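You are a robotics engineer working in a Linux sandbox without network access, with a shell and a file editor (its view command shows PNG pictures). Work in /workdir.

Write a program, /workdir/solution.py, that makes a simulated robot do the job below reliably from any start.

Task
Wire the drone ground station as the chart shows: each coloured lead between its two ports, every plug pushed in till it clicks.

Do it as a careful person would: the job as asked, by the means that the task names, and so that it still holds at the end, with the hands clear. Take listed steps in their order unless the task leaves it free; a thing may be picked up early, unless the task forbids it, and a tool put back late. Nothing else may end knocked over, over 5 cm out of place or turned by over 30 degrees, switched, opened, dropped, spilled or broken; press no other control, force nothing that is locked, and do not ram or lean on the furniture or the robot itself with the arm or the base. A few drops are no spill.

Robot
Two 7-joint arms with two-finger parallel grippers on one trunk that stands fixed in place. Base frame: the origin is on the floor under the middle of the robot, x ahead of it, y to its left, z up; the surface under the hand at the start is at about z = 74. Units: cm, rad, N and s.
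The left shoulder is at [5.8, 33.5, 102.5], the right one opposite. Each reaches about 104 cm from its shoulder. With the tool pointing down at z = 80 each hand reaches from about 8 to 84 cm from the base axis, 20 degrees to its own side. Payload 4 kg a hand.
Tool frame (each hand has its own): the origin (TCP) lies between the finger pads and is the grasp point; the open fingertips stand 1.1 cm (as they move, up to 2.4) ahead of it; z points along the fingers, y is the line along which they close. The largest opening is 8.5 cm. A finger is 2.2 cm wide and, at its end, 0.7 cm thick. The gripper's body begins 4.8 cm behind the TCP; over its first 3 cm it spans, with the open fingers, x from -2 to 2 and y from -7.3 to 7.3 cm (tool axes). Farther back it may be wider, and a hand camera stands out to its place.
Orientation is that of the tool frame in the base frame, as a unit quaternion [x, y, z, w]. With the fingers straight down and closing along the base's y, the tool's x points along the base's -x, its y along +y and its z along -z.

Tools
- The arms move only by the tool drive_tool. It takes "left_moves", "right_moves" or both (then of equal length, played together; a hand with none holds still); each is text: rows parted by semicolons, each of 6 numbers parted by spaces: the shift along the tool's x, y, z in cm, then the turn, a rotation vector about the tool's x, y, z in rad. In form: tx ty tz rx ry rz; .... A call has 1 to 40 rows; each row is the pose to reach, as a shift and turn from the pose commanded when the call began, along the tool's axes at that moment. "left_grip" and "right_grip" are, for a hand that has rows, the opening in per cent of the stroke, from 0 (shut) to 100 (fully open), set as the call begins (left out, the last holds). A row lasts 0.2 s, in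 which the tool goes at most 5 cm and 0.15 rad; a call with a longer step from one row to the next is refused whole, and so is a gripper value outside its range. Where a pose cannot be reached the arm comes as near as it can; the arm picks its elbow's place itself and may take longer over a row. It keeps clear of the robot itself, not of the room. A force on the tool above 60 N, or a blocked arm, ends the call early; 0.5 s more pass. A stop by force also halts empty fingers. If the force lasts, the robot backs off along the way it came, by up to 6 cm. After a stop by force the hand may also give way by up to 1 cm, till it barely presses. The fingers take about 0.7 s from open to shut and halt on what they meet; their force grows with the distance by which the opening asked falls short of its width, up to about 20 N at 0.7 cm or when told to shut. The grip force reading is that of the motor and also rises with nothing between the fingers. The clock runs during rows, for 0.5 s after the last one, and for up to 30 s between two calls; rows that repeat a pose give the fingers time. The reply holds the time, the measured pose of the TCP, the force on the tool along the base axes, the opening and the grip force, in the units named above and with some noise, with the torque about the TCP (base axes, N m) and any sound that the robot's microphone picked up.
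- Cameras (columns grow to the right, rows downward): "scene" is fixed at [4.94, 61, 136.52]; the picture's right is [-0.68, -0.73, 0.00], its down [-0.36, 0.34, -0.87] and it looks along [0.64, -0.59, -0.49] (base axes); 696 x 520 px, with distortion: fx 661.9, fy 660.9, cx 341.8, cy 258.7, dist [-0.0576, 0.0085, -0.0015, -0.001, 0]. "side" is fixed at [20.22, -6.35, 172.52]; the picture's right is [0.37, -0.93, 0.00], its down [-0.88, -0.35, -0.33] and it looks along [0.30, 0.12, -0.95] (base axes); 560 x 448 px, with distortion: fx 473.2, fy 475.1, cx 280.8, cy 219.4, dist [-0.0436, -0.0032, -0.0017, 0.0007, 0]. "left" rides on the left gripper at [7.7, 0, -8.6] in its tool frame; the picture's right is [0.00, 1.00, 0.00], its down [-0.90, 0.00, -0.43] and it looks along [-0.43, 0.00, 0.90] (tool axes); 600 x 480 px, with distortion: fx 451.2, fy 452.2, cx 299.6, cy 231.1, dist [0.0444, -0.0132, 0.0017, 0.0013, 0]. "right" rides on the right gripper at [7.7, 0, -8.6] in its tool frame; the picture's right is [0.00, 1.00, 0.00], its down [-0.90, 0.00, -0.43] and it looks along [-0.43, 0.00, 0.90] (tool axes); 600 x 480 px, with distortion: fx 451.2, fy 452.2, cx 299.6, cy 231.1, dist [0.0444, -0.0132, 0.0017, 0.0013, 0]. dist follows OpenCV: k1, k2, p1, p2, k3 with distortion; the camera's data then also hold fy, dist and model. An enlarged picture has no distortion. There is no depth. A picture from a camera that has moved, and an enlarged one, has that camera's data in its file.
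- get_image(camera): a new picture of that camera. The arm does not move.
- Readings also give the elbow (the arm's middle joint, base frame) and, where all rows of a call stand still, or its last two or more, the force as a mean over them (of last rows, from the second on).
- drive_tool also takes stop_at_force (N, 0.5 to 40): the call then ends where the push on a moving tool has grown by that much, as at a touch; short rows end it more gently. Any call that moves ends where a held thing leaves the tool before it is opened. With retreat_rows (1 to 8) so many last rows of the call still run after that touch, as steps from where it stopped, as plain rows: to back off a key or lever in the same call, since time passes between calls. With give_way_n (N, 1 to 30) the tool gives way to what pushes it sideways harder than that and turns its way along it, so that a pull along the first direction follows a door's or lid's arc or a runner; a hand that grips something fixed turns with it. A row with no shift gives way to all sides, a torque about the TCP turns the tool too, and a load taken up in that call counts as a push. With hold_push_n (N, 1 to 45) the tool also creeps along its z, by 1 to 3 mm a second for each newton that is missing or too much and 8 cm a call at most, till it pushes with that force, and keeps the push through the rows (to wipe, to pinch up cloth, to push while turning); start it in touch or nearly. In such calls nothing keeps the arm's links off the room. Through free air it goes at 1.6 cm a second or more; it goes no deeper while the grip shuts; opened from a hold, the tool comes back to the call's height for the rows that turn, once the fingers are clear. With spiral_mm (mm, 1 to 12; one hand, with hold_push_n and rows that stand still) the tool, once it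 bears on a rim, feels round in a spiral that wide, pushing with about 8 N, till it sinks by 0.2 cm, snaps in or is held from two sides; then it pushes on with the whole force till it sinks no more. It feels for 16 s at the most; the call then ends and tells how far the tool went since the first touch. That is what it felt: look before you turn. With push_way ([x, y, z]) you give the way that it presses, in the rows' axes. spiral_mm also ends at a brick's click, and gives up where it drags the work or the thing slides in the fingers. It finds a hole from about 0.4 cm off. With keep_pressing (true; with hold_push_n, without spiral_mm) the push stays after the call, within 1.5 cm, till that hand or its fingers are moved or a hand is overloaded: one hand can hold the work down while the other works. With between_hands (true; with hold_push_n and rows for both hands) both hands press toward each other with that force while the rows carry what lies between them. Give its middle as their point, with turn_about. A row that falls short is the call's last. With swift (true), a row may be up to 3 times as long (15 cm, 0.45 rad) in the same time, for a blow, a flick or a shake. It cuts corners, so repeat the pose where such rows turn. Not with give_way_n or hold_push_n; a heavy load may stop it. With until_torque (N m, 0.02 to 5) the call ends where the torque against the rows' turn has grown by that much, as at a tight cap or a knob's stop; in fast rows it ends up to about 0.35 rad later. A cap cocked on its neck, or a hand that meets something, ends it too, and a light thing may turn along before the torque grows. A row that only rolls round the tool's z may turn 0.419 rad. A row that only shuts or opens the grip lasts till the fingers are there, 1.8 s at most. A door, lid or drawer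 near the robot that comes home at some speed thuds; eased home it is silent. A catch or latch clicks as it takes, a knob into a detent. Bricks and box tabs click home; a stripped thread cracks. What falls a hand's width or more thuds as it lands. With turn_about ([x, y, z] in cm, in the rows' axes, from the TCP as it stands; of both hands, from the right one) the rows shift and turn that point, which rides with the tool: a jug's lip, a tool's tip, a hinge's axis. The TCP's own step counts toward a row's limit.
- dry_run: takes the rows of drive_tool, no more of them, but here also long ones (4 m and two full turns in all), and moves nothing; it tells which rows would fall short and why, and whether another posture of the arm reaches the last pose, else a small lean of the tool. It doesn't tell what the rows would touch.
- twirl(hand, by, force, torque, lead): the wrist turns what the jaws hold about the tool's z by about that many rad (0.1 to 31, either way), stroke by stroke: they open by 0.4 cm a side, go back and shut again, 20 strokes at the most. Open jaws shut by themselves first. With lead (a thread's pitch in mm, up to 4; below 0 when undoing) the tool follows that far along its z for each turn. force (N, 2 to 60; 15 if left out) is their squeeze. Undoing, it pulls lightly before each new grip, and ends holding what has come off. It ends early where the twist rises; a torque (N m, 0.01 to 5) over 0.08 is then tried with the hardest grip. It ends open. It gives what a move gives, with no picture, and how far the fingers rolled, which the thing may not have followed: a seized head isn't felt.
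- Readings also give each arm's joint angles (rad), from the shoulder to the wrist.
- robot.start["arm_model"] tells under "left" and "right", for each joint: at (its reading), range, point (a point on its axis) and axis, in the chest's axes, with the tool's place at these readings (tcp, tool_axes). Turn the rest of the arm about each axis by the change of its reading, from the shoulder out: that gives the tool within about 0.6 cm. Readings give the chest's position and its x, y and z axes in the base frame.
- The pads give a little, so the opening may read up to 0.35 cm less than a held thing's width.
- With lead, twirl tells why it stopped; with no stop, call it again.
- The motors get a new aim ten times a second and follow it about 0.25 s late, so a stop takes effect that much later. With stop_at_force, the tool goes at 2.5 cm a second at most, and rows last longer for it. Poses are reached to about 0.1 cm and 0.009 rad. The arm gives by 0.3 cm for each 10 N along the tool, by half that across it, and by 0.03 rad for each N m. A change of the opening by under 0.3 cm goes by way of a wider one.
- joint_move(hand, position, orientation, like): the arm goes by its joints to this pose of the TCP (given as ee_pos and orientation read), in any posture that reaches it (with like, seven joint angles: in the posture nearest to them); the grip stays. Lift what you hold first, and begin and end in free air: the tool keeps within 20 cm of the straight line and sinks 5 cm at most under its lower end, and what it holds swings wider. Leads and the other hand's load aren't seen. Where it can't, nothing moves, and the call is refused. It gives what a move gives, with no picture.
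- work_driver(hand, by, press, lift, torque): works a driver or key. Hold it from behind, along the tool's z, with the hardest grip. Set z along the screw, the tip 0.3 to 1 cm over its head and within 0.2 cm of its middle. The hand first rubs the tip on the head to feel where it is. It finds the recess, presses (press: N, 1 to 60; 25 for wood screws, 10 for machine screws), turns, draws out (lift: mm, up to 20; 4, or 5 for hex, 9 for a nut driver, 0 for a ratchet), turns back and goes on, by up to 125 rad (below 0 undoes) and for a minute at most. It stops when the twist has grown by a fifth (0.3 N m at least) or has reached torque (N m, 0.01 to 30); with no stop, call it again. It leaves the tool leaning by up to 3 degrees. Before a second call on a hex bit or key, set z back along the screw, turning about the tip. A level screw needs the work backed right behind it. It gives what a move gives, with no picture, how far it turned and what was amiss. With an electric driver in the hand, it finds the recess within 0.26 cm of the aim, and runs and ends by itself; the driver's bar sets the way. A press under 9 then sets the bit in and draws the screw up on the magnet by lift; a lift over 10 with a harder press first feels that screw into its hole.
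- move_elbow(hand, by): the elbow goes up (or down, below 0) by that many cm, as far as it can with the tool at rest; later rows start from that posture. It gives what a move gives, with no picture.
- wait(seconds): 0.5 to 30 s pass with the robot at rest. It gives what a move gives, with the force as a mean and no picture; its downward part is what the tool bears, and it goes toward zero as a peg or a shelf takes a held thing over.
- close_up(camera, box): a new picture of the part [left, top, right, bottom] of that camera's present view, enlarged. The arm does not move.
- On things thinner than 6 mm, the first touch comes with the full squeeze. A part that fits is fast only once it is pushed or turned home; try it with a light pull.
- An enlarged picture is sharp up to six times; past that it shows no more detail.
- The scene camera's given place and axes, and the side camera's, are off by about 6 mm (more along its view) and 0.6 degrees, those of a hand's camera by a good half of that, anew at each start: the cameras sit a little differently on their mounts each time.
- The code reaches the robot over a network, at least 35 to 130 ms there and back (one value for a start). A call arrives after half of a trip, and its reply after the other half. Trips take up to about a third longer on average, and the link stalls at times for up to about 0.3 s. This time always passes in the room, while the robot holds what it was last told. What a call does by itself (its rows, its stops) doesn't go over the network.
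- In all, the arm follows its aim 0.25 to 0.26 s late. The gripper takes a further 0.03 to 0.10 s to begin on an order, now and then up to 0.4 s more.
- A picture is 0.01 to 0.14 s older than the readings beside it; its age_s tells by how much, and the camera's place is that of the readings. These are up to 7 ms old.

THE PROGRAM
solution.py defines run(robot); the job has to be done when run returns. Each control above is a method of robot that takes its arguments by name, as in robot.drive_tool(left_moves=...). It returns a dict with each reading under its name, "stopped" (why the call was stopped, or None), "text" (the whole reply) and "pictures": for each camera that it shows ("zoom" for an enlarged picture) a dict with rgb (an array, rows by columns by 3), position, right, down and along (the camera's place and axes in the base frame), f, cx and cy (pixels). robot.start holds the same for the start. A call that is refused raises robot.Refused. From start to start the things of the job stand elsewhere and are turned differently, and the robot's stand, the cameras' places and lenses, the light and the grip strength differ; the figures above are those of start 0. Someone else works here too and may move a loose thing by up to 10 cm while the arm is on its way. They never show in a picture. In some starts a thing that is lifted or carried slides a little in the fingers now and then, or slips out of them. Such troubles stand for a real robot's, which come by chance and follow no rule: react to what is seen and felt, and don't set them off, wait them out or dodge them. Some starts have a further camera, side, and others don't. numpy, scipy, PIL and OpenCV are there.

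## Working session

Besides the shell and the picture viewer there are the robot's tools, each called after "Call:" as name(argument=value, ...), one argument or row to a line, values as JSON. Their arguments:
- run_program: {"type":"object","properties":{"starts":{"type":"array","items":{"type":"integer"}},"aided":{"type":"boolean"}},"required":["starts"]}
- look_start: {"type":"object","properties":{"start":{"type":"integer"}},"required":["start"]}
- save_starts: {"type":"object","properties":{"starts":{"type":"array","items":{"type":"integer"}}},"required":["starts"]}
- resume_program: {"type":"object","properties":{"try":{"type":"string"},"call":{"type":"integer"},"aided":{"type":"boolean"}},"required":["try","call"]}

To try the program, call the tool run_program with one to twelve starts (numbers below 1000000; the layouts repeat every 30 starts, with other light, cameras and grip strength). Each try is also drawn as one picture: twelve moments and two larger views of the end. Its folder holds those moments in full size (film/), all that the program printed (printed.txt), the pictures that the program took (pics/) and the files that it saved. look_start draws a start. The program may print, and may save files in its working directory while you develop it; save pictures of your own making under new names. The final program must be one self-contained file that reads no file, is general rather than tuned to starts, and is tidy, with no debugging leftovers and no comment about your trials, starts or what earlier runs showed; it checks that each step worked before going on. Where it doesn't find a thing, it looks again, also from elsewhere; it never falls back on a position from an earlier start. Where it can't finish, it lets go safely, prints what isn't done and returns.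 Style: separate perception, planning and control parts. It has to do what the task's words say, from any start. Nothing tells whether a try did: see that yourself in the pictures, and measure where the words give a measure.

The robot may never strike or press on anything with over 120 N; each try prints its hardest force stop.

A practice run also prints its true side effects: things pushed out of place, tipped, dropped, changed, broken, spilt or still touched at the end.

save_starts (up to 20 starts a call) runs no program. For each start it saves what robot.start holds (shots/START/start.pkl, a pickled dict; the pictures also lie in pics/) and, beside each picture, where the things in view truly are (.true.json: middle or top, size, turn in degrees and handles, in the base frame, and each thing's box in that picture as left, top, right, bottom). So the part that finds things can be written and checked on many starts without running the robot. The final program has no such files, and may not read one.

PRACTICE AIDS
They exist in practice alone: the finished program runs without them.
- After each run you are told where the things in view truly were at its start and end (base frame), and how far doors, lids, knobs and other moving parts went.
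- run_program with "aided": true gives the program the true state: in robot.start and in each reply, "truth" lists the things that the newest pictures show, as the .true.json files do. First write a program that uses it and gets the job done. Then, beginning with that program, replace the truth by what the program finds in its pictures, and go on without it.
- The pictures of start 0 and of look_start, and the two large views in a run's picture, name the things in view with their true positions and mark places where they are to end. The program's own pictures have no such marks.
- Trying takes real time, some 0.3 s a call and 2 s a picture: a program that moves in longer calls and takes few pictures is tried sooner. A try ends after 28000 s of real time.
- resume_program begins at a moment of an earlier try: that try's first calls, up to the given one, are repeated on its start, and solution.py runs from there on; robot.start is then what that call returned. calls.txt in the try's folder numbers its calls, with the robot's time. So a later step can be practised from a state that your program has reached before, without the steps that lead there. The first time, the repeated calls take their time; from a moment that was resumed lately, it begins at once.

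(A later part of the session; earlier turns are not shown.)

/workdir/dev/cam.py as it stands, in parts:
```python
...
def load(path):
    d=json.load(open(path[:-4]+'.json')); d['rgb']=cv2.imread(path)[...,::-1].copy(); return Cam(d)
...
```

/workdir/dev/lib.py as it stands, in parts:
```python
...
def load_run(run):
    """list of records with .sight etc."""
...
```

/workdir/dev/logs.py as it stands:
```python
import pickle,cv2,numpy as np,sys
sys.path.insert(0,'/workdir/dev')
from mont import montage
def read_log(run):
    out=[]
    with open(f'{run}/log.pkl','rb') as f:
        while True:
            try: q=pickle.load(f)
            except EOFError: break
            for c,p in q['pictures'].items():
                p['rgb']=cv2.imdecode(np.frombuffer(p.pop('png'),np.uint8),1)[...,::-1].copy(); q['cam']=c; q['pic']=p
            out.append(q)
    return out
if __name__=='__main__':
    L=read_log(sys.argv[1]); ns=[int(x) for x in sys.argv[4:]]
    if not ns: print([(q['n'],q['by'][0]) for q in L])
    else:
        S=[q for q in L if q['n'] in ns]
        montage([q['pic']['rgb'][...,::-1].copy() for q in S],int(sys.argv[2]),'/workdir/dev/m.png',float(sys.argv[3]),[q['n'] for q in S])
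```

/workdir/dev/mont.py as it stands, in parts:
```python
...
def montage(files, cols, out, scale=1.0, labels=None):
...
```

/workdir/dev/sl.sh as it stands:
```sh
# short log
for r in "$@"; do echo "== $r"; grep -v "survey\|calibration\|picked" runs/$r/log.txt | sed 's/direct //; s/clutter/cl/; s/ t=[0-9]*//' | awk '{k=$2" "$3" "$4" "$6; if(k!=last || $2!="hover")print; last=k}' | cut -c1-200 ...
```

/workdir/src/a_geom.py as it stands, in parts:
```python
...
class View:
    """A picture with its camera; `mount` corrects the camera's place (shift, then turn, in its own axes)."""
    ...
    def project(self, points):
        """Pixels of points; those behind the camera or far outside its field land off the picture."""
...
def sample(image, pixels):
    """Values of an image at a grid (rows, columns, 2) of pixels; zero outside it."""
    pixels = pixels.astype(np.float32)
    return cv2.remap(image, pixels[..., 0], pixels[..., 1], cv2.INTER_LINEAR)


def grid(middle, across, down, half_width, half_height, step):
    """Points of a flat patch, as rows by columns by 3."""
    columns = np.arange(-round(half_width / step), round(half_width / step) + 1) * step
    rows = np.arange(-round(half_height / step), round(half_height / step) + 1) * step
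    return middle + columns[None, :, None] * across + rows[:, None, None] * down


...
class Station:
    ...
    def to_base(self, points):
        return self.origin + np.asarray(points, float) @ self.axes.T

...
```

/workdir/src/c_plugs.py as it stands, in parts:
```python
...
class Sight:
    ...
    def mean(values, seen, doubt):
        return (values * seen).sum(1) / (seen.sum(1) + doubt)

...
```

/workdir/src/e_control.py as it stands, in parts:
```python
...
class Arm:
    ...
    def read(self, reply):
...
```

```bash
cd /workdir && cat > dev/surv.py <<'EOF'
# montage of the first survey view of each round: surv.py cols scale run[:from-to] ...
exec(open('dev/lib.py').read())
ims=[];lab=[]
for a in sys.argv[3:]:
    run,_,rng=a.partition(':'); st,L=load_run(run); lo,hi=map(int,rng.split('-')) if rng else (0,9999); last=None; prev=-9
    for n,q in L.items():
        if 'survey' in q['by'] and 'view' in q:
            first=n-prev>2; prev=n
            if not first or not lo<=n<=hi: continue
            im=sample(q['view'].rgb[...,::-1].copy(),q['view'].project(grid(st.to_base([-13,0,0.7]),-st.left,-st.inward,32,17,0.125)))
            if last is not None and np.mean(np.abs(im.astype(int)-last).max(axis=2)>60)<0.004: continue
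            last=im.astype(int); ims.append(im); lab.append(f'{run[-2:]}:{n}')
montage(ims,int(sys.argv[1]),'dev/m.png',float(sys.argv[2]),lab); print(len(ims))
EOF
cat dev/mont.py; python3 dev/surv.py 3 1.0 011_start10:0-300
```

```text
import sys, cv2, numpy as np
def montage(files, cols, out, scale=1.0, labels=None):
    ims=[]
    for i,f in enumerate(files):
        im=cv2.imread(f) if isinstance(f,str) else f
        if im is None: im=np.zeros((448,560,3),np.uint8)
        im=cv2.resize(im,None,fx=scale,fy=scale,interpolation=cv2.INTER_AREA if scale<1 else cv2.INTER_CUBIC)
        if labels: cv2.putText(im,str(labels[i]),(5,20),0,0.7,(0,0,255),2)
        ims.append(im)
    h=max(i.shape[0] for i in ims); w=max(i.shape[1] for i in ims)
    rows=(len(ims)+cols-1)//cols
    M=np.zeros((rows*h,cols*w,3),np.uint8)
    for i,im in enumerate(ims):
        M[(i//cols)*h:(i//cols)*h+im.shape[0],(i%cols)*w:(i%cols)*w+im.shape[1]]=im
    cv2.imwrite(out,M)
17
```

View /workdir/dev/m.png

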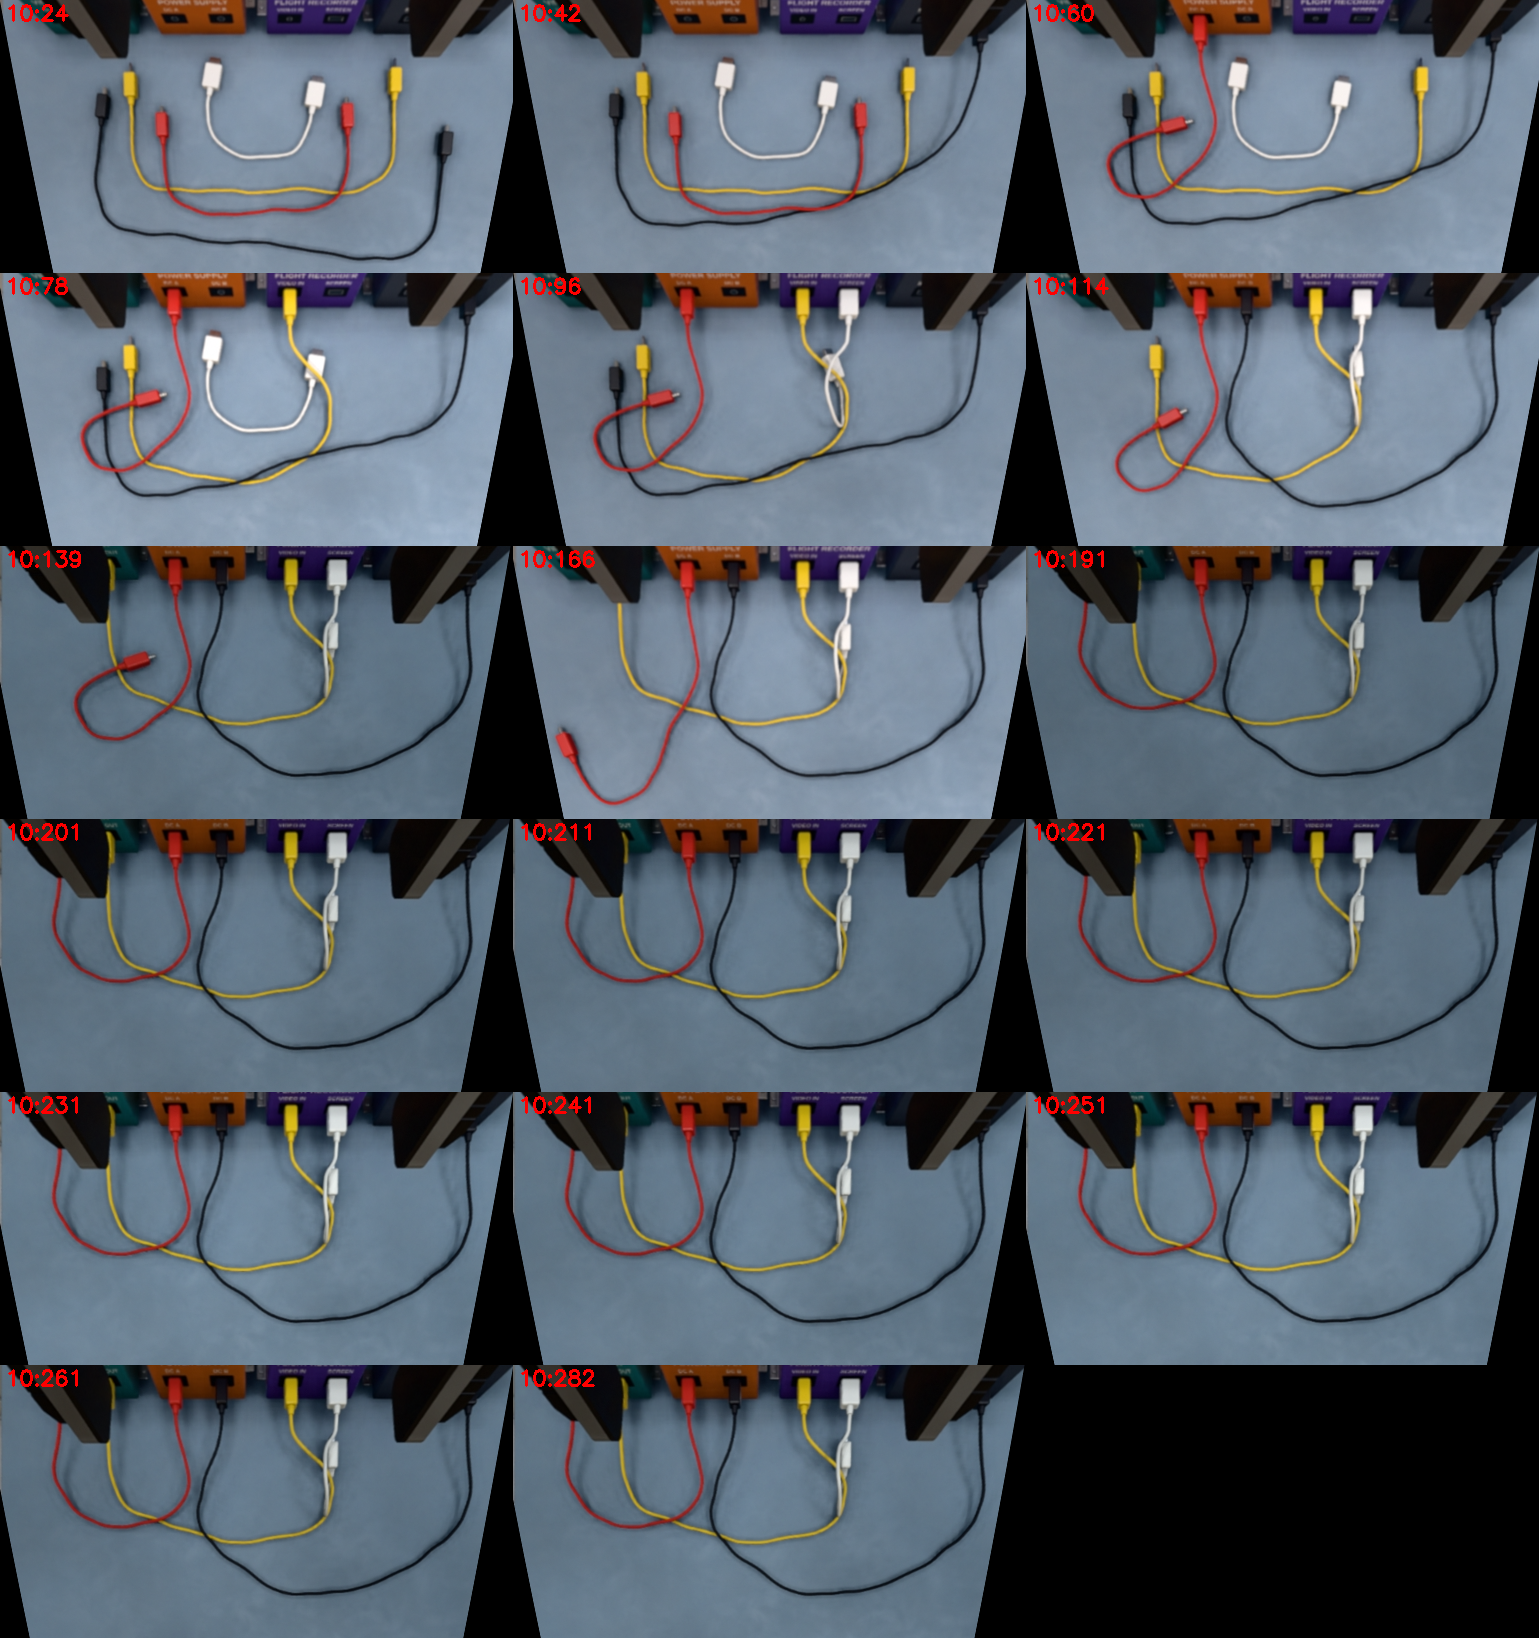

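```bash
cd /workdir && python3 dev/surv.py 4 0.75 011_start7:0-200 011_start12:0-210; for s in 7 12; do grep -h "pop" runs/011_start$s/trace.txt | cut -c1-150; sh dev/sl.sh 011_start$s | grep  "take\|lay\|lost\|fail" | cut -c1-100; done
```

```text
19
169 [444] 258.0 drive l {} [43.7, 16.11, 80.24] F [0.3, 0.1, -0.1] w 1.49 j [0.0, 0.6, -0.6, 2.1, 1.0, 0.6, 1.7] ['heard: pop']
#28 take r -8.1,-11.7,16 s0.91 ->2 right (0.2, -0.15, 1.2) cost 0.03 cl 0.03
#46 take w -9.0,-6.6,18 s0.87 ->6 right (0.45, -0.15, 1.2) cost 0.71 cl 0.00
#64 take b -8.9,19.6,-1 s0.90 ->3 right (0.2, -0.15, 1.2) cost 0.02 cl 0.02
#82 take y -4.9,13.2,16 s0.92 ->1 right (0.2, -0.15, 1.2) cost 0.01 cl 0.00
#104 take w -12.1,-5.0,42 s0.89 ->5 left (0.2, -0.15, 1.2) cost 0.00 cl 0.00
#125 take y -16.8,-17.9,-14 s0.91 ->4 left (0.2, -0.15, 1.2) cost 1.01 cl 0.01
#146 take b -6.3,-23.3,-3 s0.91 ->7 left (0.45, -0.15, 1.2) cost 1.25 cl 0.00
#164 take r -12.1,10.8,7 s0.77 ->0 left (0.2, 0.15, 1.2) cost 3.41 cl 2.77
#171 lay down [-11.3  23.    2.7]
#191 take b -4.1,14.9,-30 s0.91 ->3 left (0.45, -0.9, 0.7) cost 3.73 cl 1.33
#193 pick failed 1.9 2.13 [-1.9  0.6  3.6]
#201 take r -9.7,23.1,-2 s0.91 ->0 left (0.2, -0.15, 1.2) cost 4.78 cl 0.78
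199 [594] 301.8 drive l {} [55.25, 25.54, 93.47] F [0.3, 0.4, 0.1] w 2.62 j [-0.5, 0.7, -1.1, 1.7, 0.8, 1.0, 2.3] ['heard: pop']
#28 take w -12.5,5.3,30 s0.86 ->5 right (0.2, -0.15, 1.2) cost 0.06 cl 0.00
#47 take b -4.5,19.9,-12 s0.91 ->3 left (0.2, -0.15, 1.2) cost 0.00 cl 0.00
#65 take r -6.8,9.9,-2 s0.88 ->0 left (0.2, -0.15, 1.2) cost 0.65 cl 0.65
#89 take y -10.8,-18.1,7 s0.92 ->4 left (0.2, -0.15, 1.2) cost 1.09 cl 0.00
#108 take r -10.7,-10.1,-64 s0.86 ->2 right (0.2, -0.15, 1.2) cost 0.88 cl 0.26
#126 take b -13.4,-22.1,-13 s0.91 ->7 right (0.45, -0.15, 1.2) cost 0.30 cl 0.00
#144 take w -4.2,-12.3,23 s0.87 ->6 right (0.45, -0.15, 1.2) cost 0.30 cl 0.00
#163 take y -10.2,12.1,-14 s0.74 ->1 left (0.2, -0.15, 1.2) cost 4.82 cl 4.27
#177 lay down [-7.6 17.   2.7]
#187 take y -7.2,15.2,-19 s0.88 ->1 left (0.2, 0.15, 1.2) cost 1.60 cl 1.20
```

View /workdir/dev/m.png

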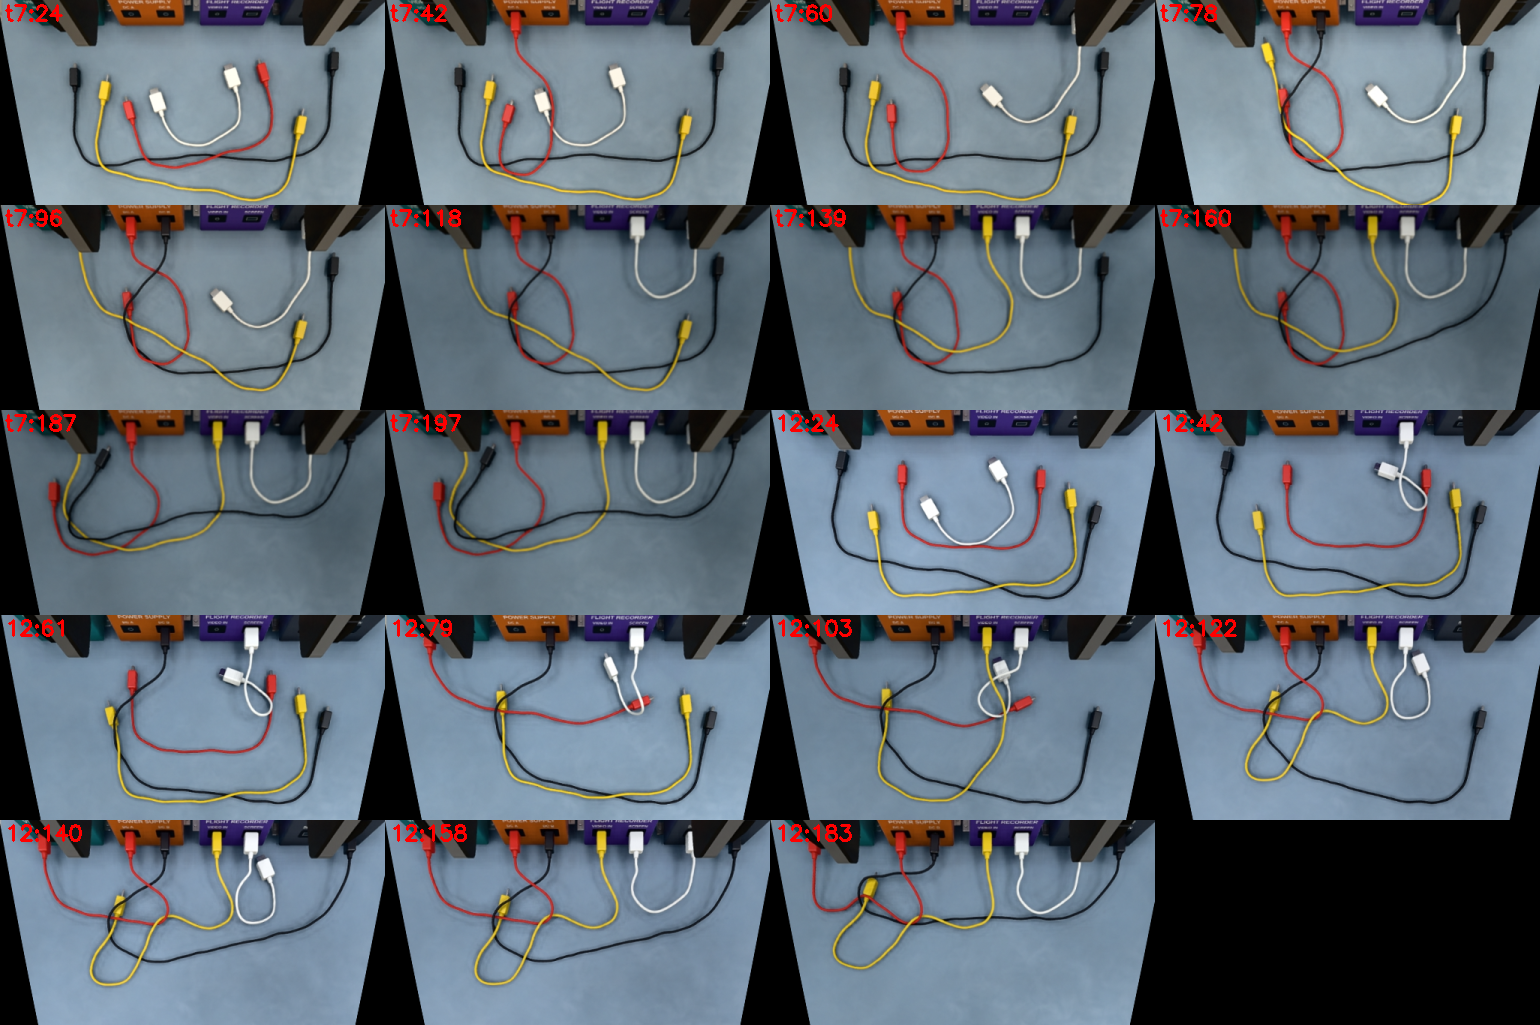

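```bash
cd /workdir && ls shots | head -40 | tr '\n' ' '; ls shots/0 shots/0/pics; cat > dev/lay.py <<'EOF'
exec(open('dev/lib.py').read())
ims=[];lab=[]
for k in range(30):
    S=pickle.load(open(f'shots/{k}/start.pkl','rb')); P=S['pictures']
    T={}
    for f in glob.glob(f'shots/{k}/pics/*.true.json'):
        J=json.load(open(f)); J=J if isinstance(J,list) else J.get('things',J)
        for t in J: T[(t['name'],tuple(np.round(t.get('centre',t.get('middle',[0]*3)),1)))]=t
    c=np.mean([k_[1] for k_ in T if k_[0].endswith('plug')] or [[50,0,74]],axis=0)
    best=None
    for cam,p in P.items():
        v=View(p); px=v.project(grid(np.r_[c[0]-4,c[1],74.4],np.array([0,-1.,0]),np.array([-1.,0,0]),30,16,0.2))
        im=sample(v.rgb[...,::-1].copy(),px); hsv=cv2.cvtColor(im,cv2.COLOR_BGR2HSV)
        sc=((hsv[...,0]>85)&(hsv[...,0]<125)&(hsv[...,1]>25)&(hsv[...,2]>70)).mean()+0.05*(cam=='side')
        if best is None or sc>best[0]: best=(sc,im)
    ims.append(best[1]); lab.append(k)
montage(ims,5,'dev/m.png',1.0,lab)
EOF
python3 dev/lay.py
```

```text
0 1 10 11 12 13 14 15 16 17 18 19 2 20 21 22 23 24 25 26 27 28 29 3 4 5 6 7 8 9 shots/0:
pics
start.pkl

shots/0/pics:
000_left.json
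000_left.png
000_left.true.json
000_right.json
000_right.png
000_right.true.json
000_scene.json
000_scene.png
000_scene.true.json
000_side.json
000_side.png
000_side.true.json
```

View /workdir/dev/m.png

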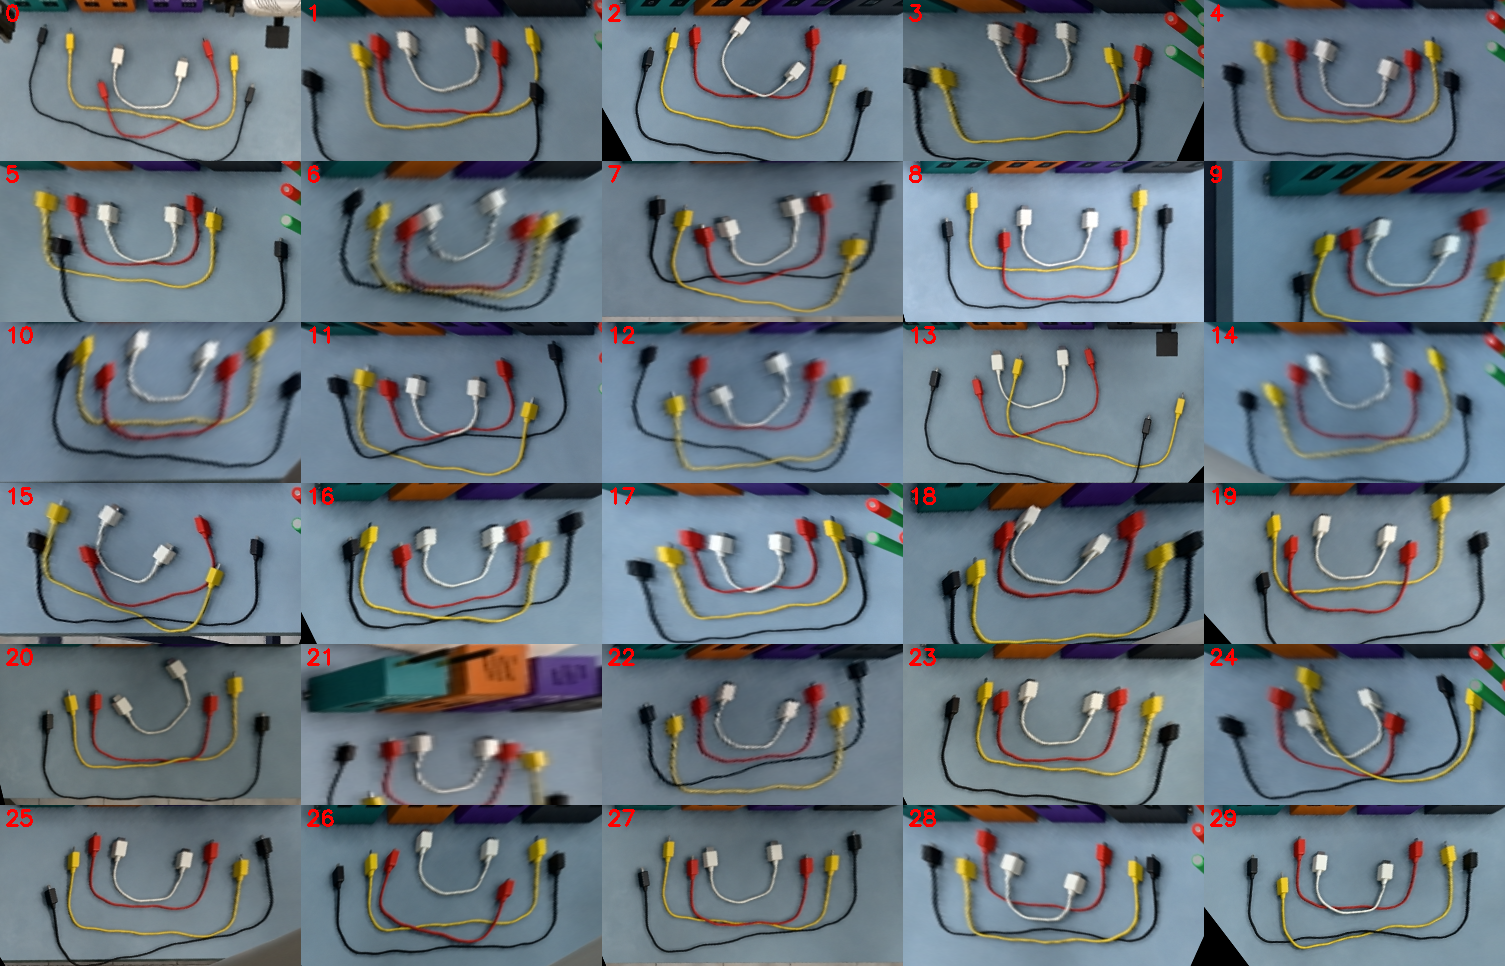

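```bash
cd /workdir && python3 dev/surv.py 4 0.75 011_start11:0-118 011_start2:0-100 011_start3:0-100 011_start5:0-125
```

```text
23
```

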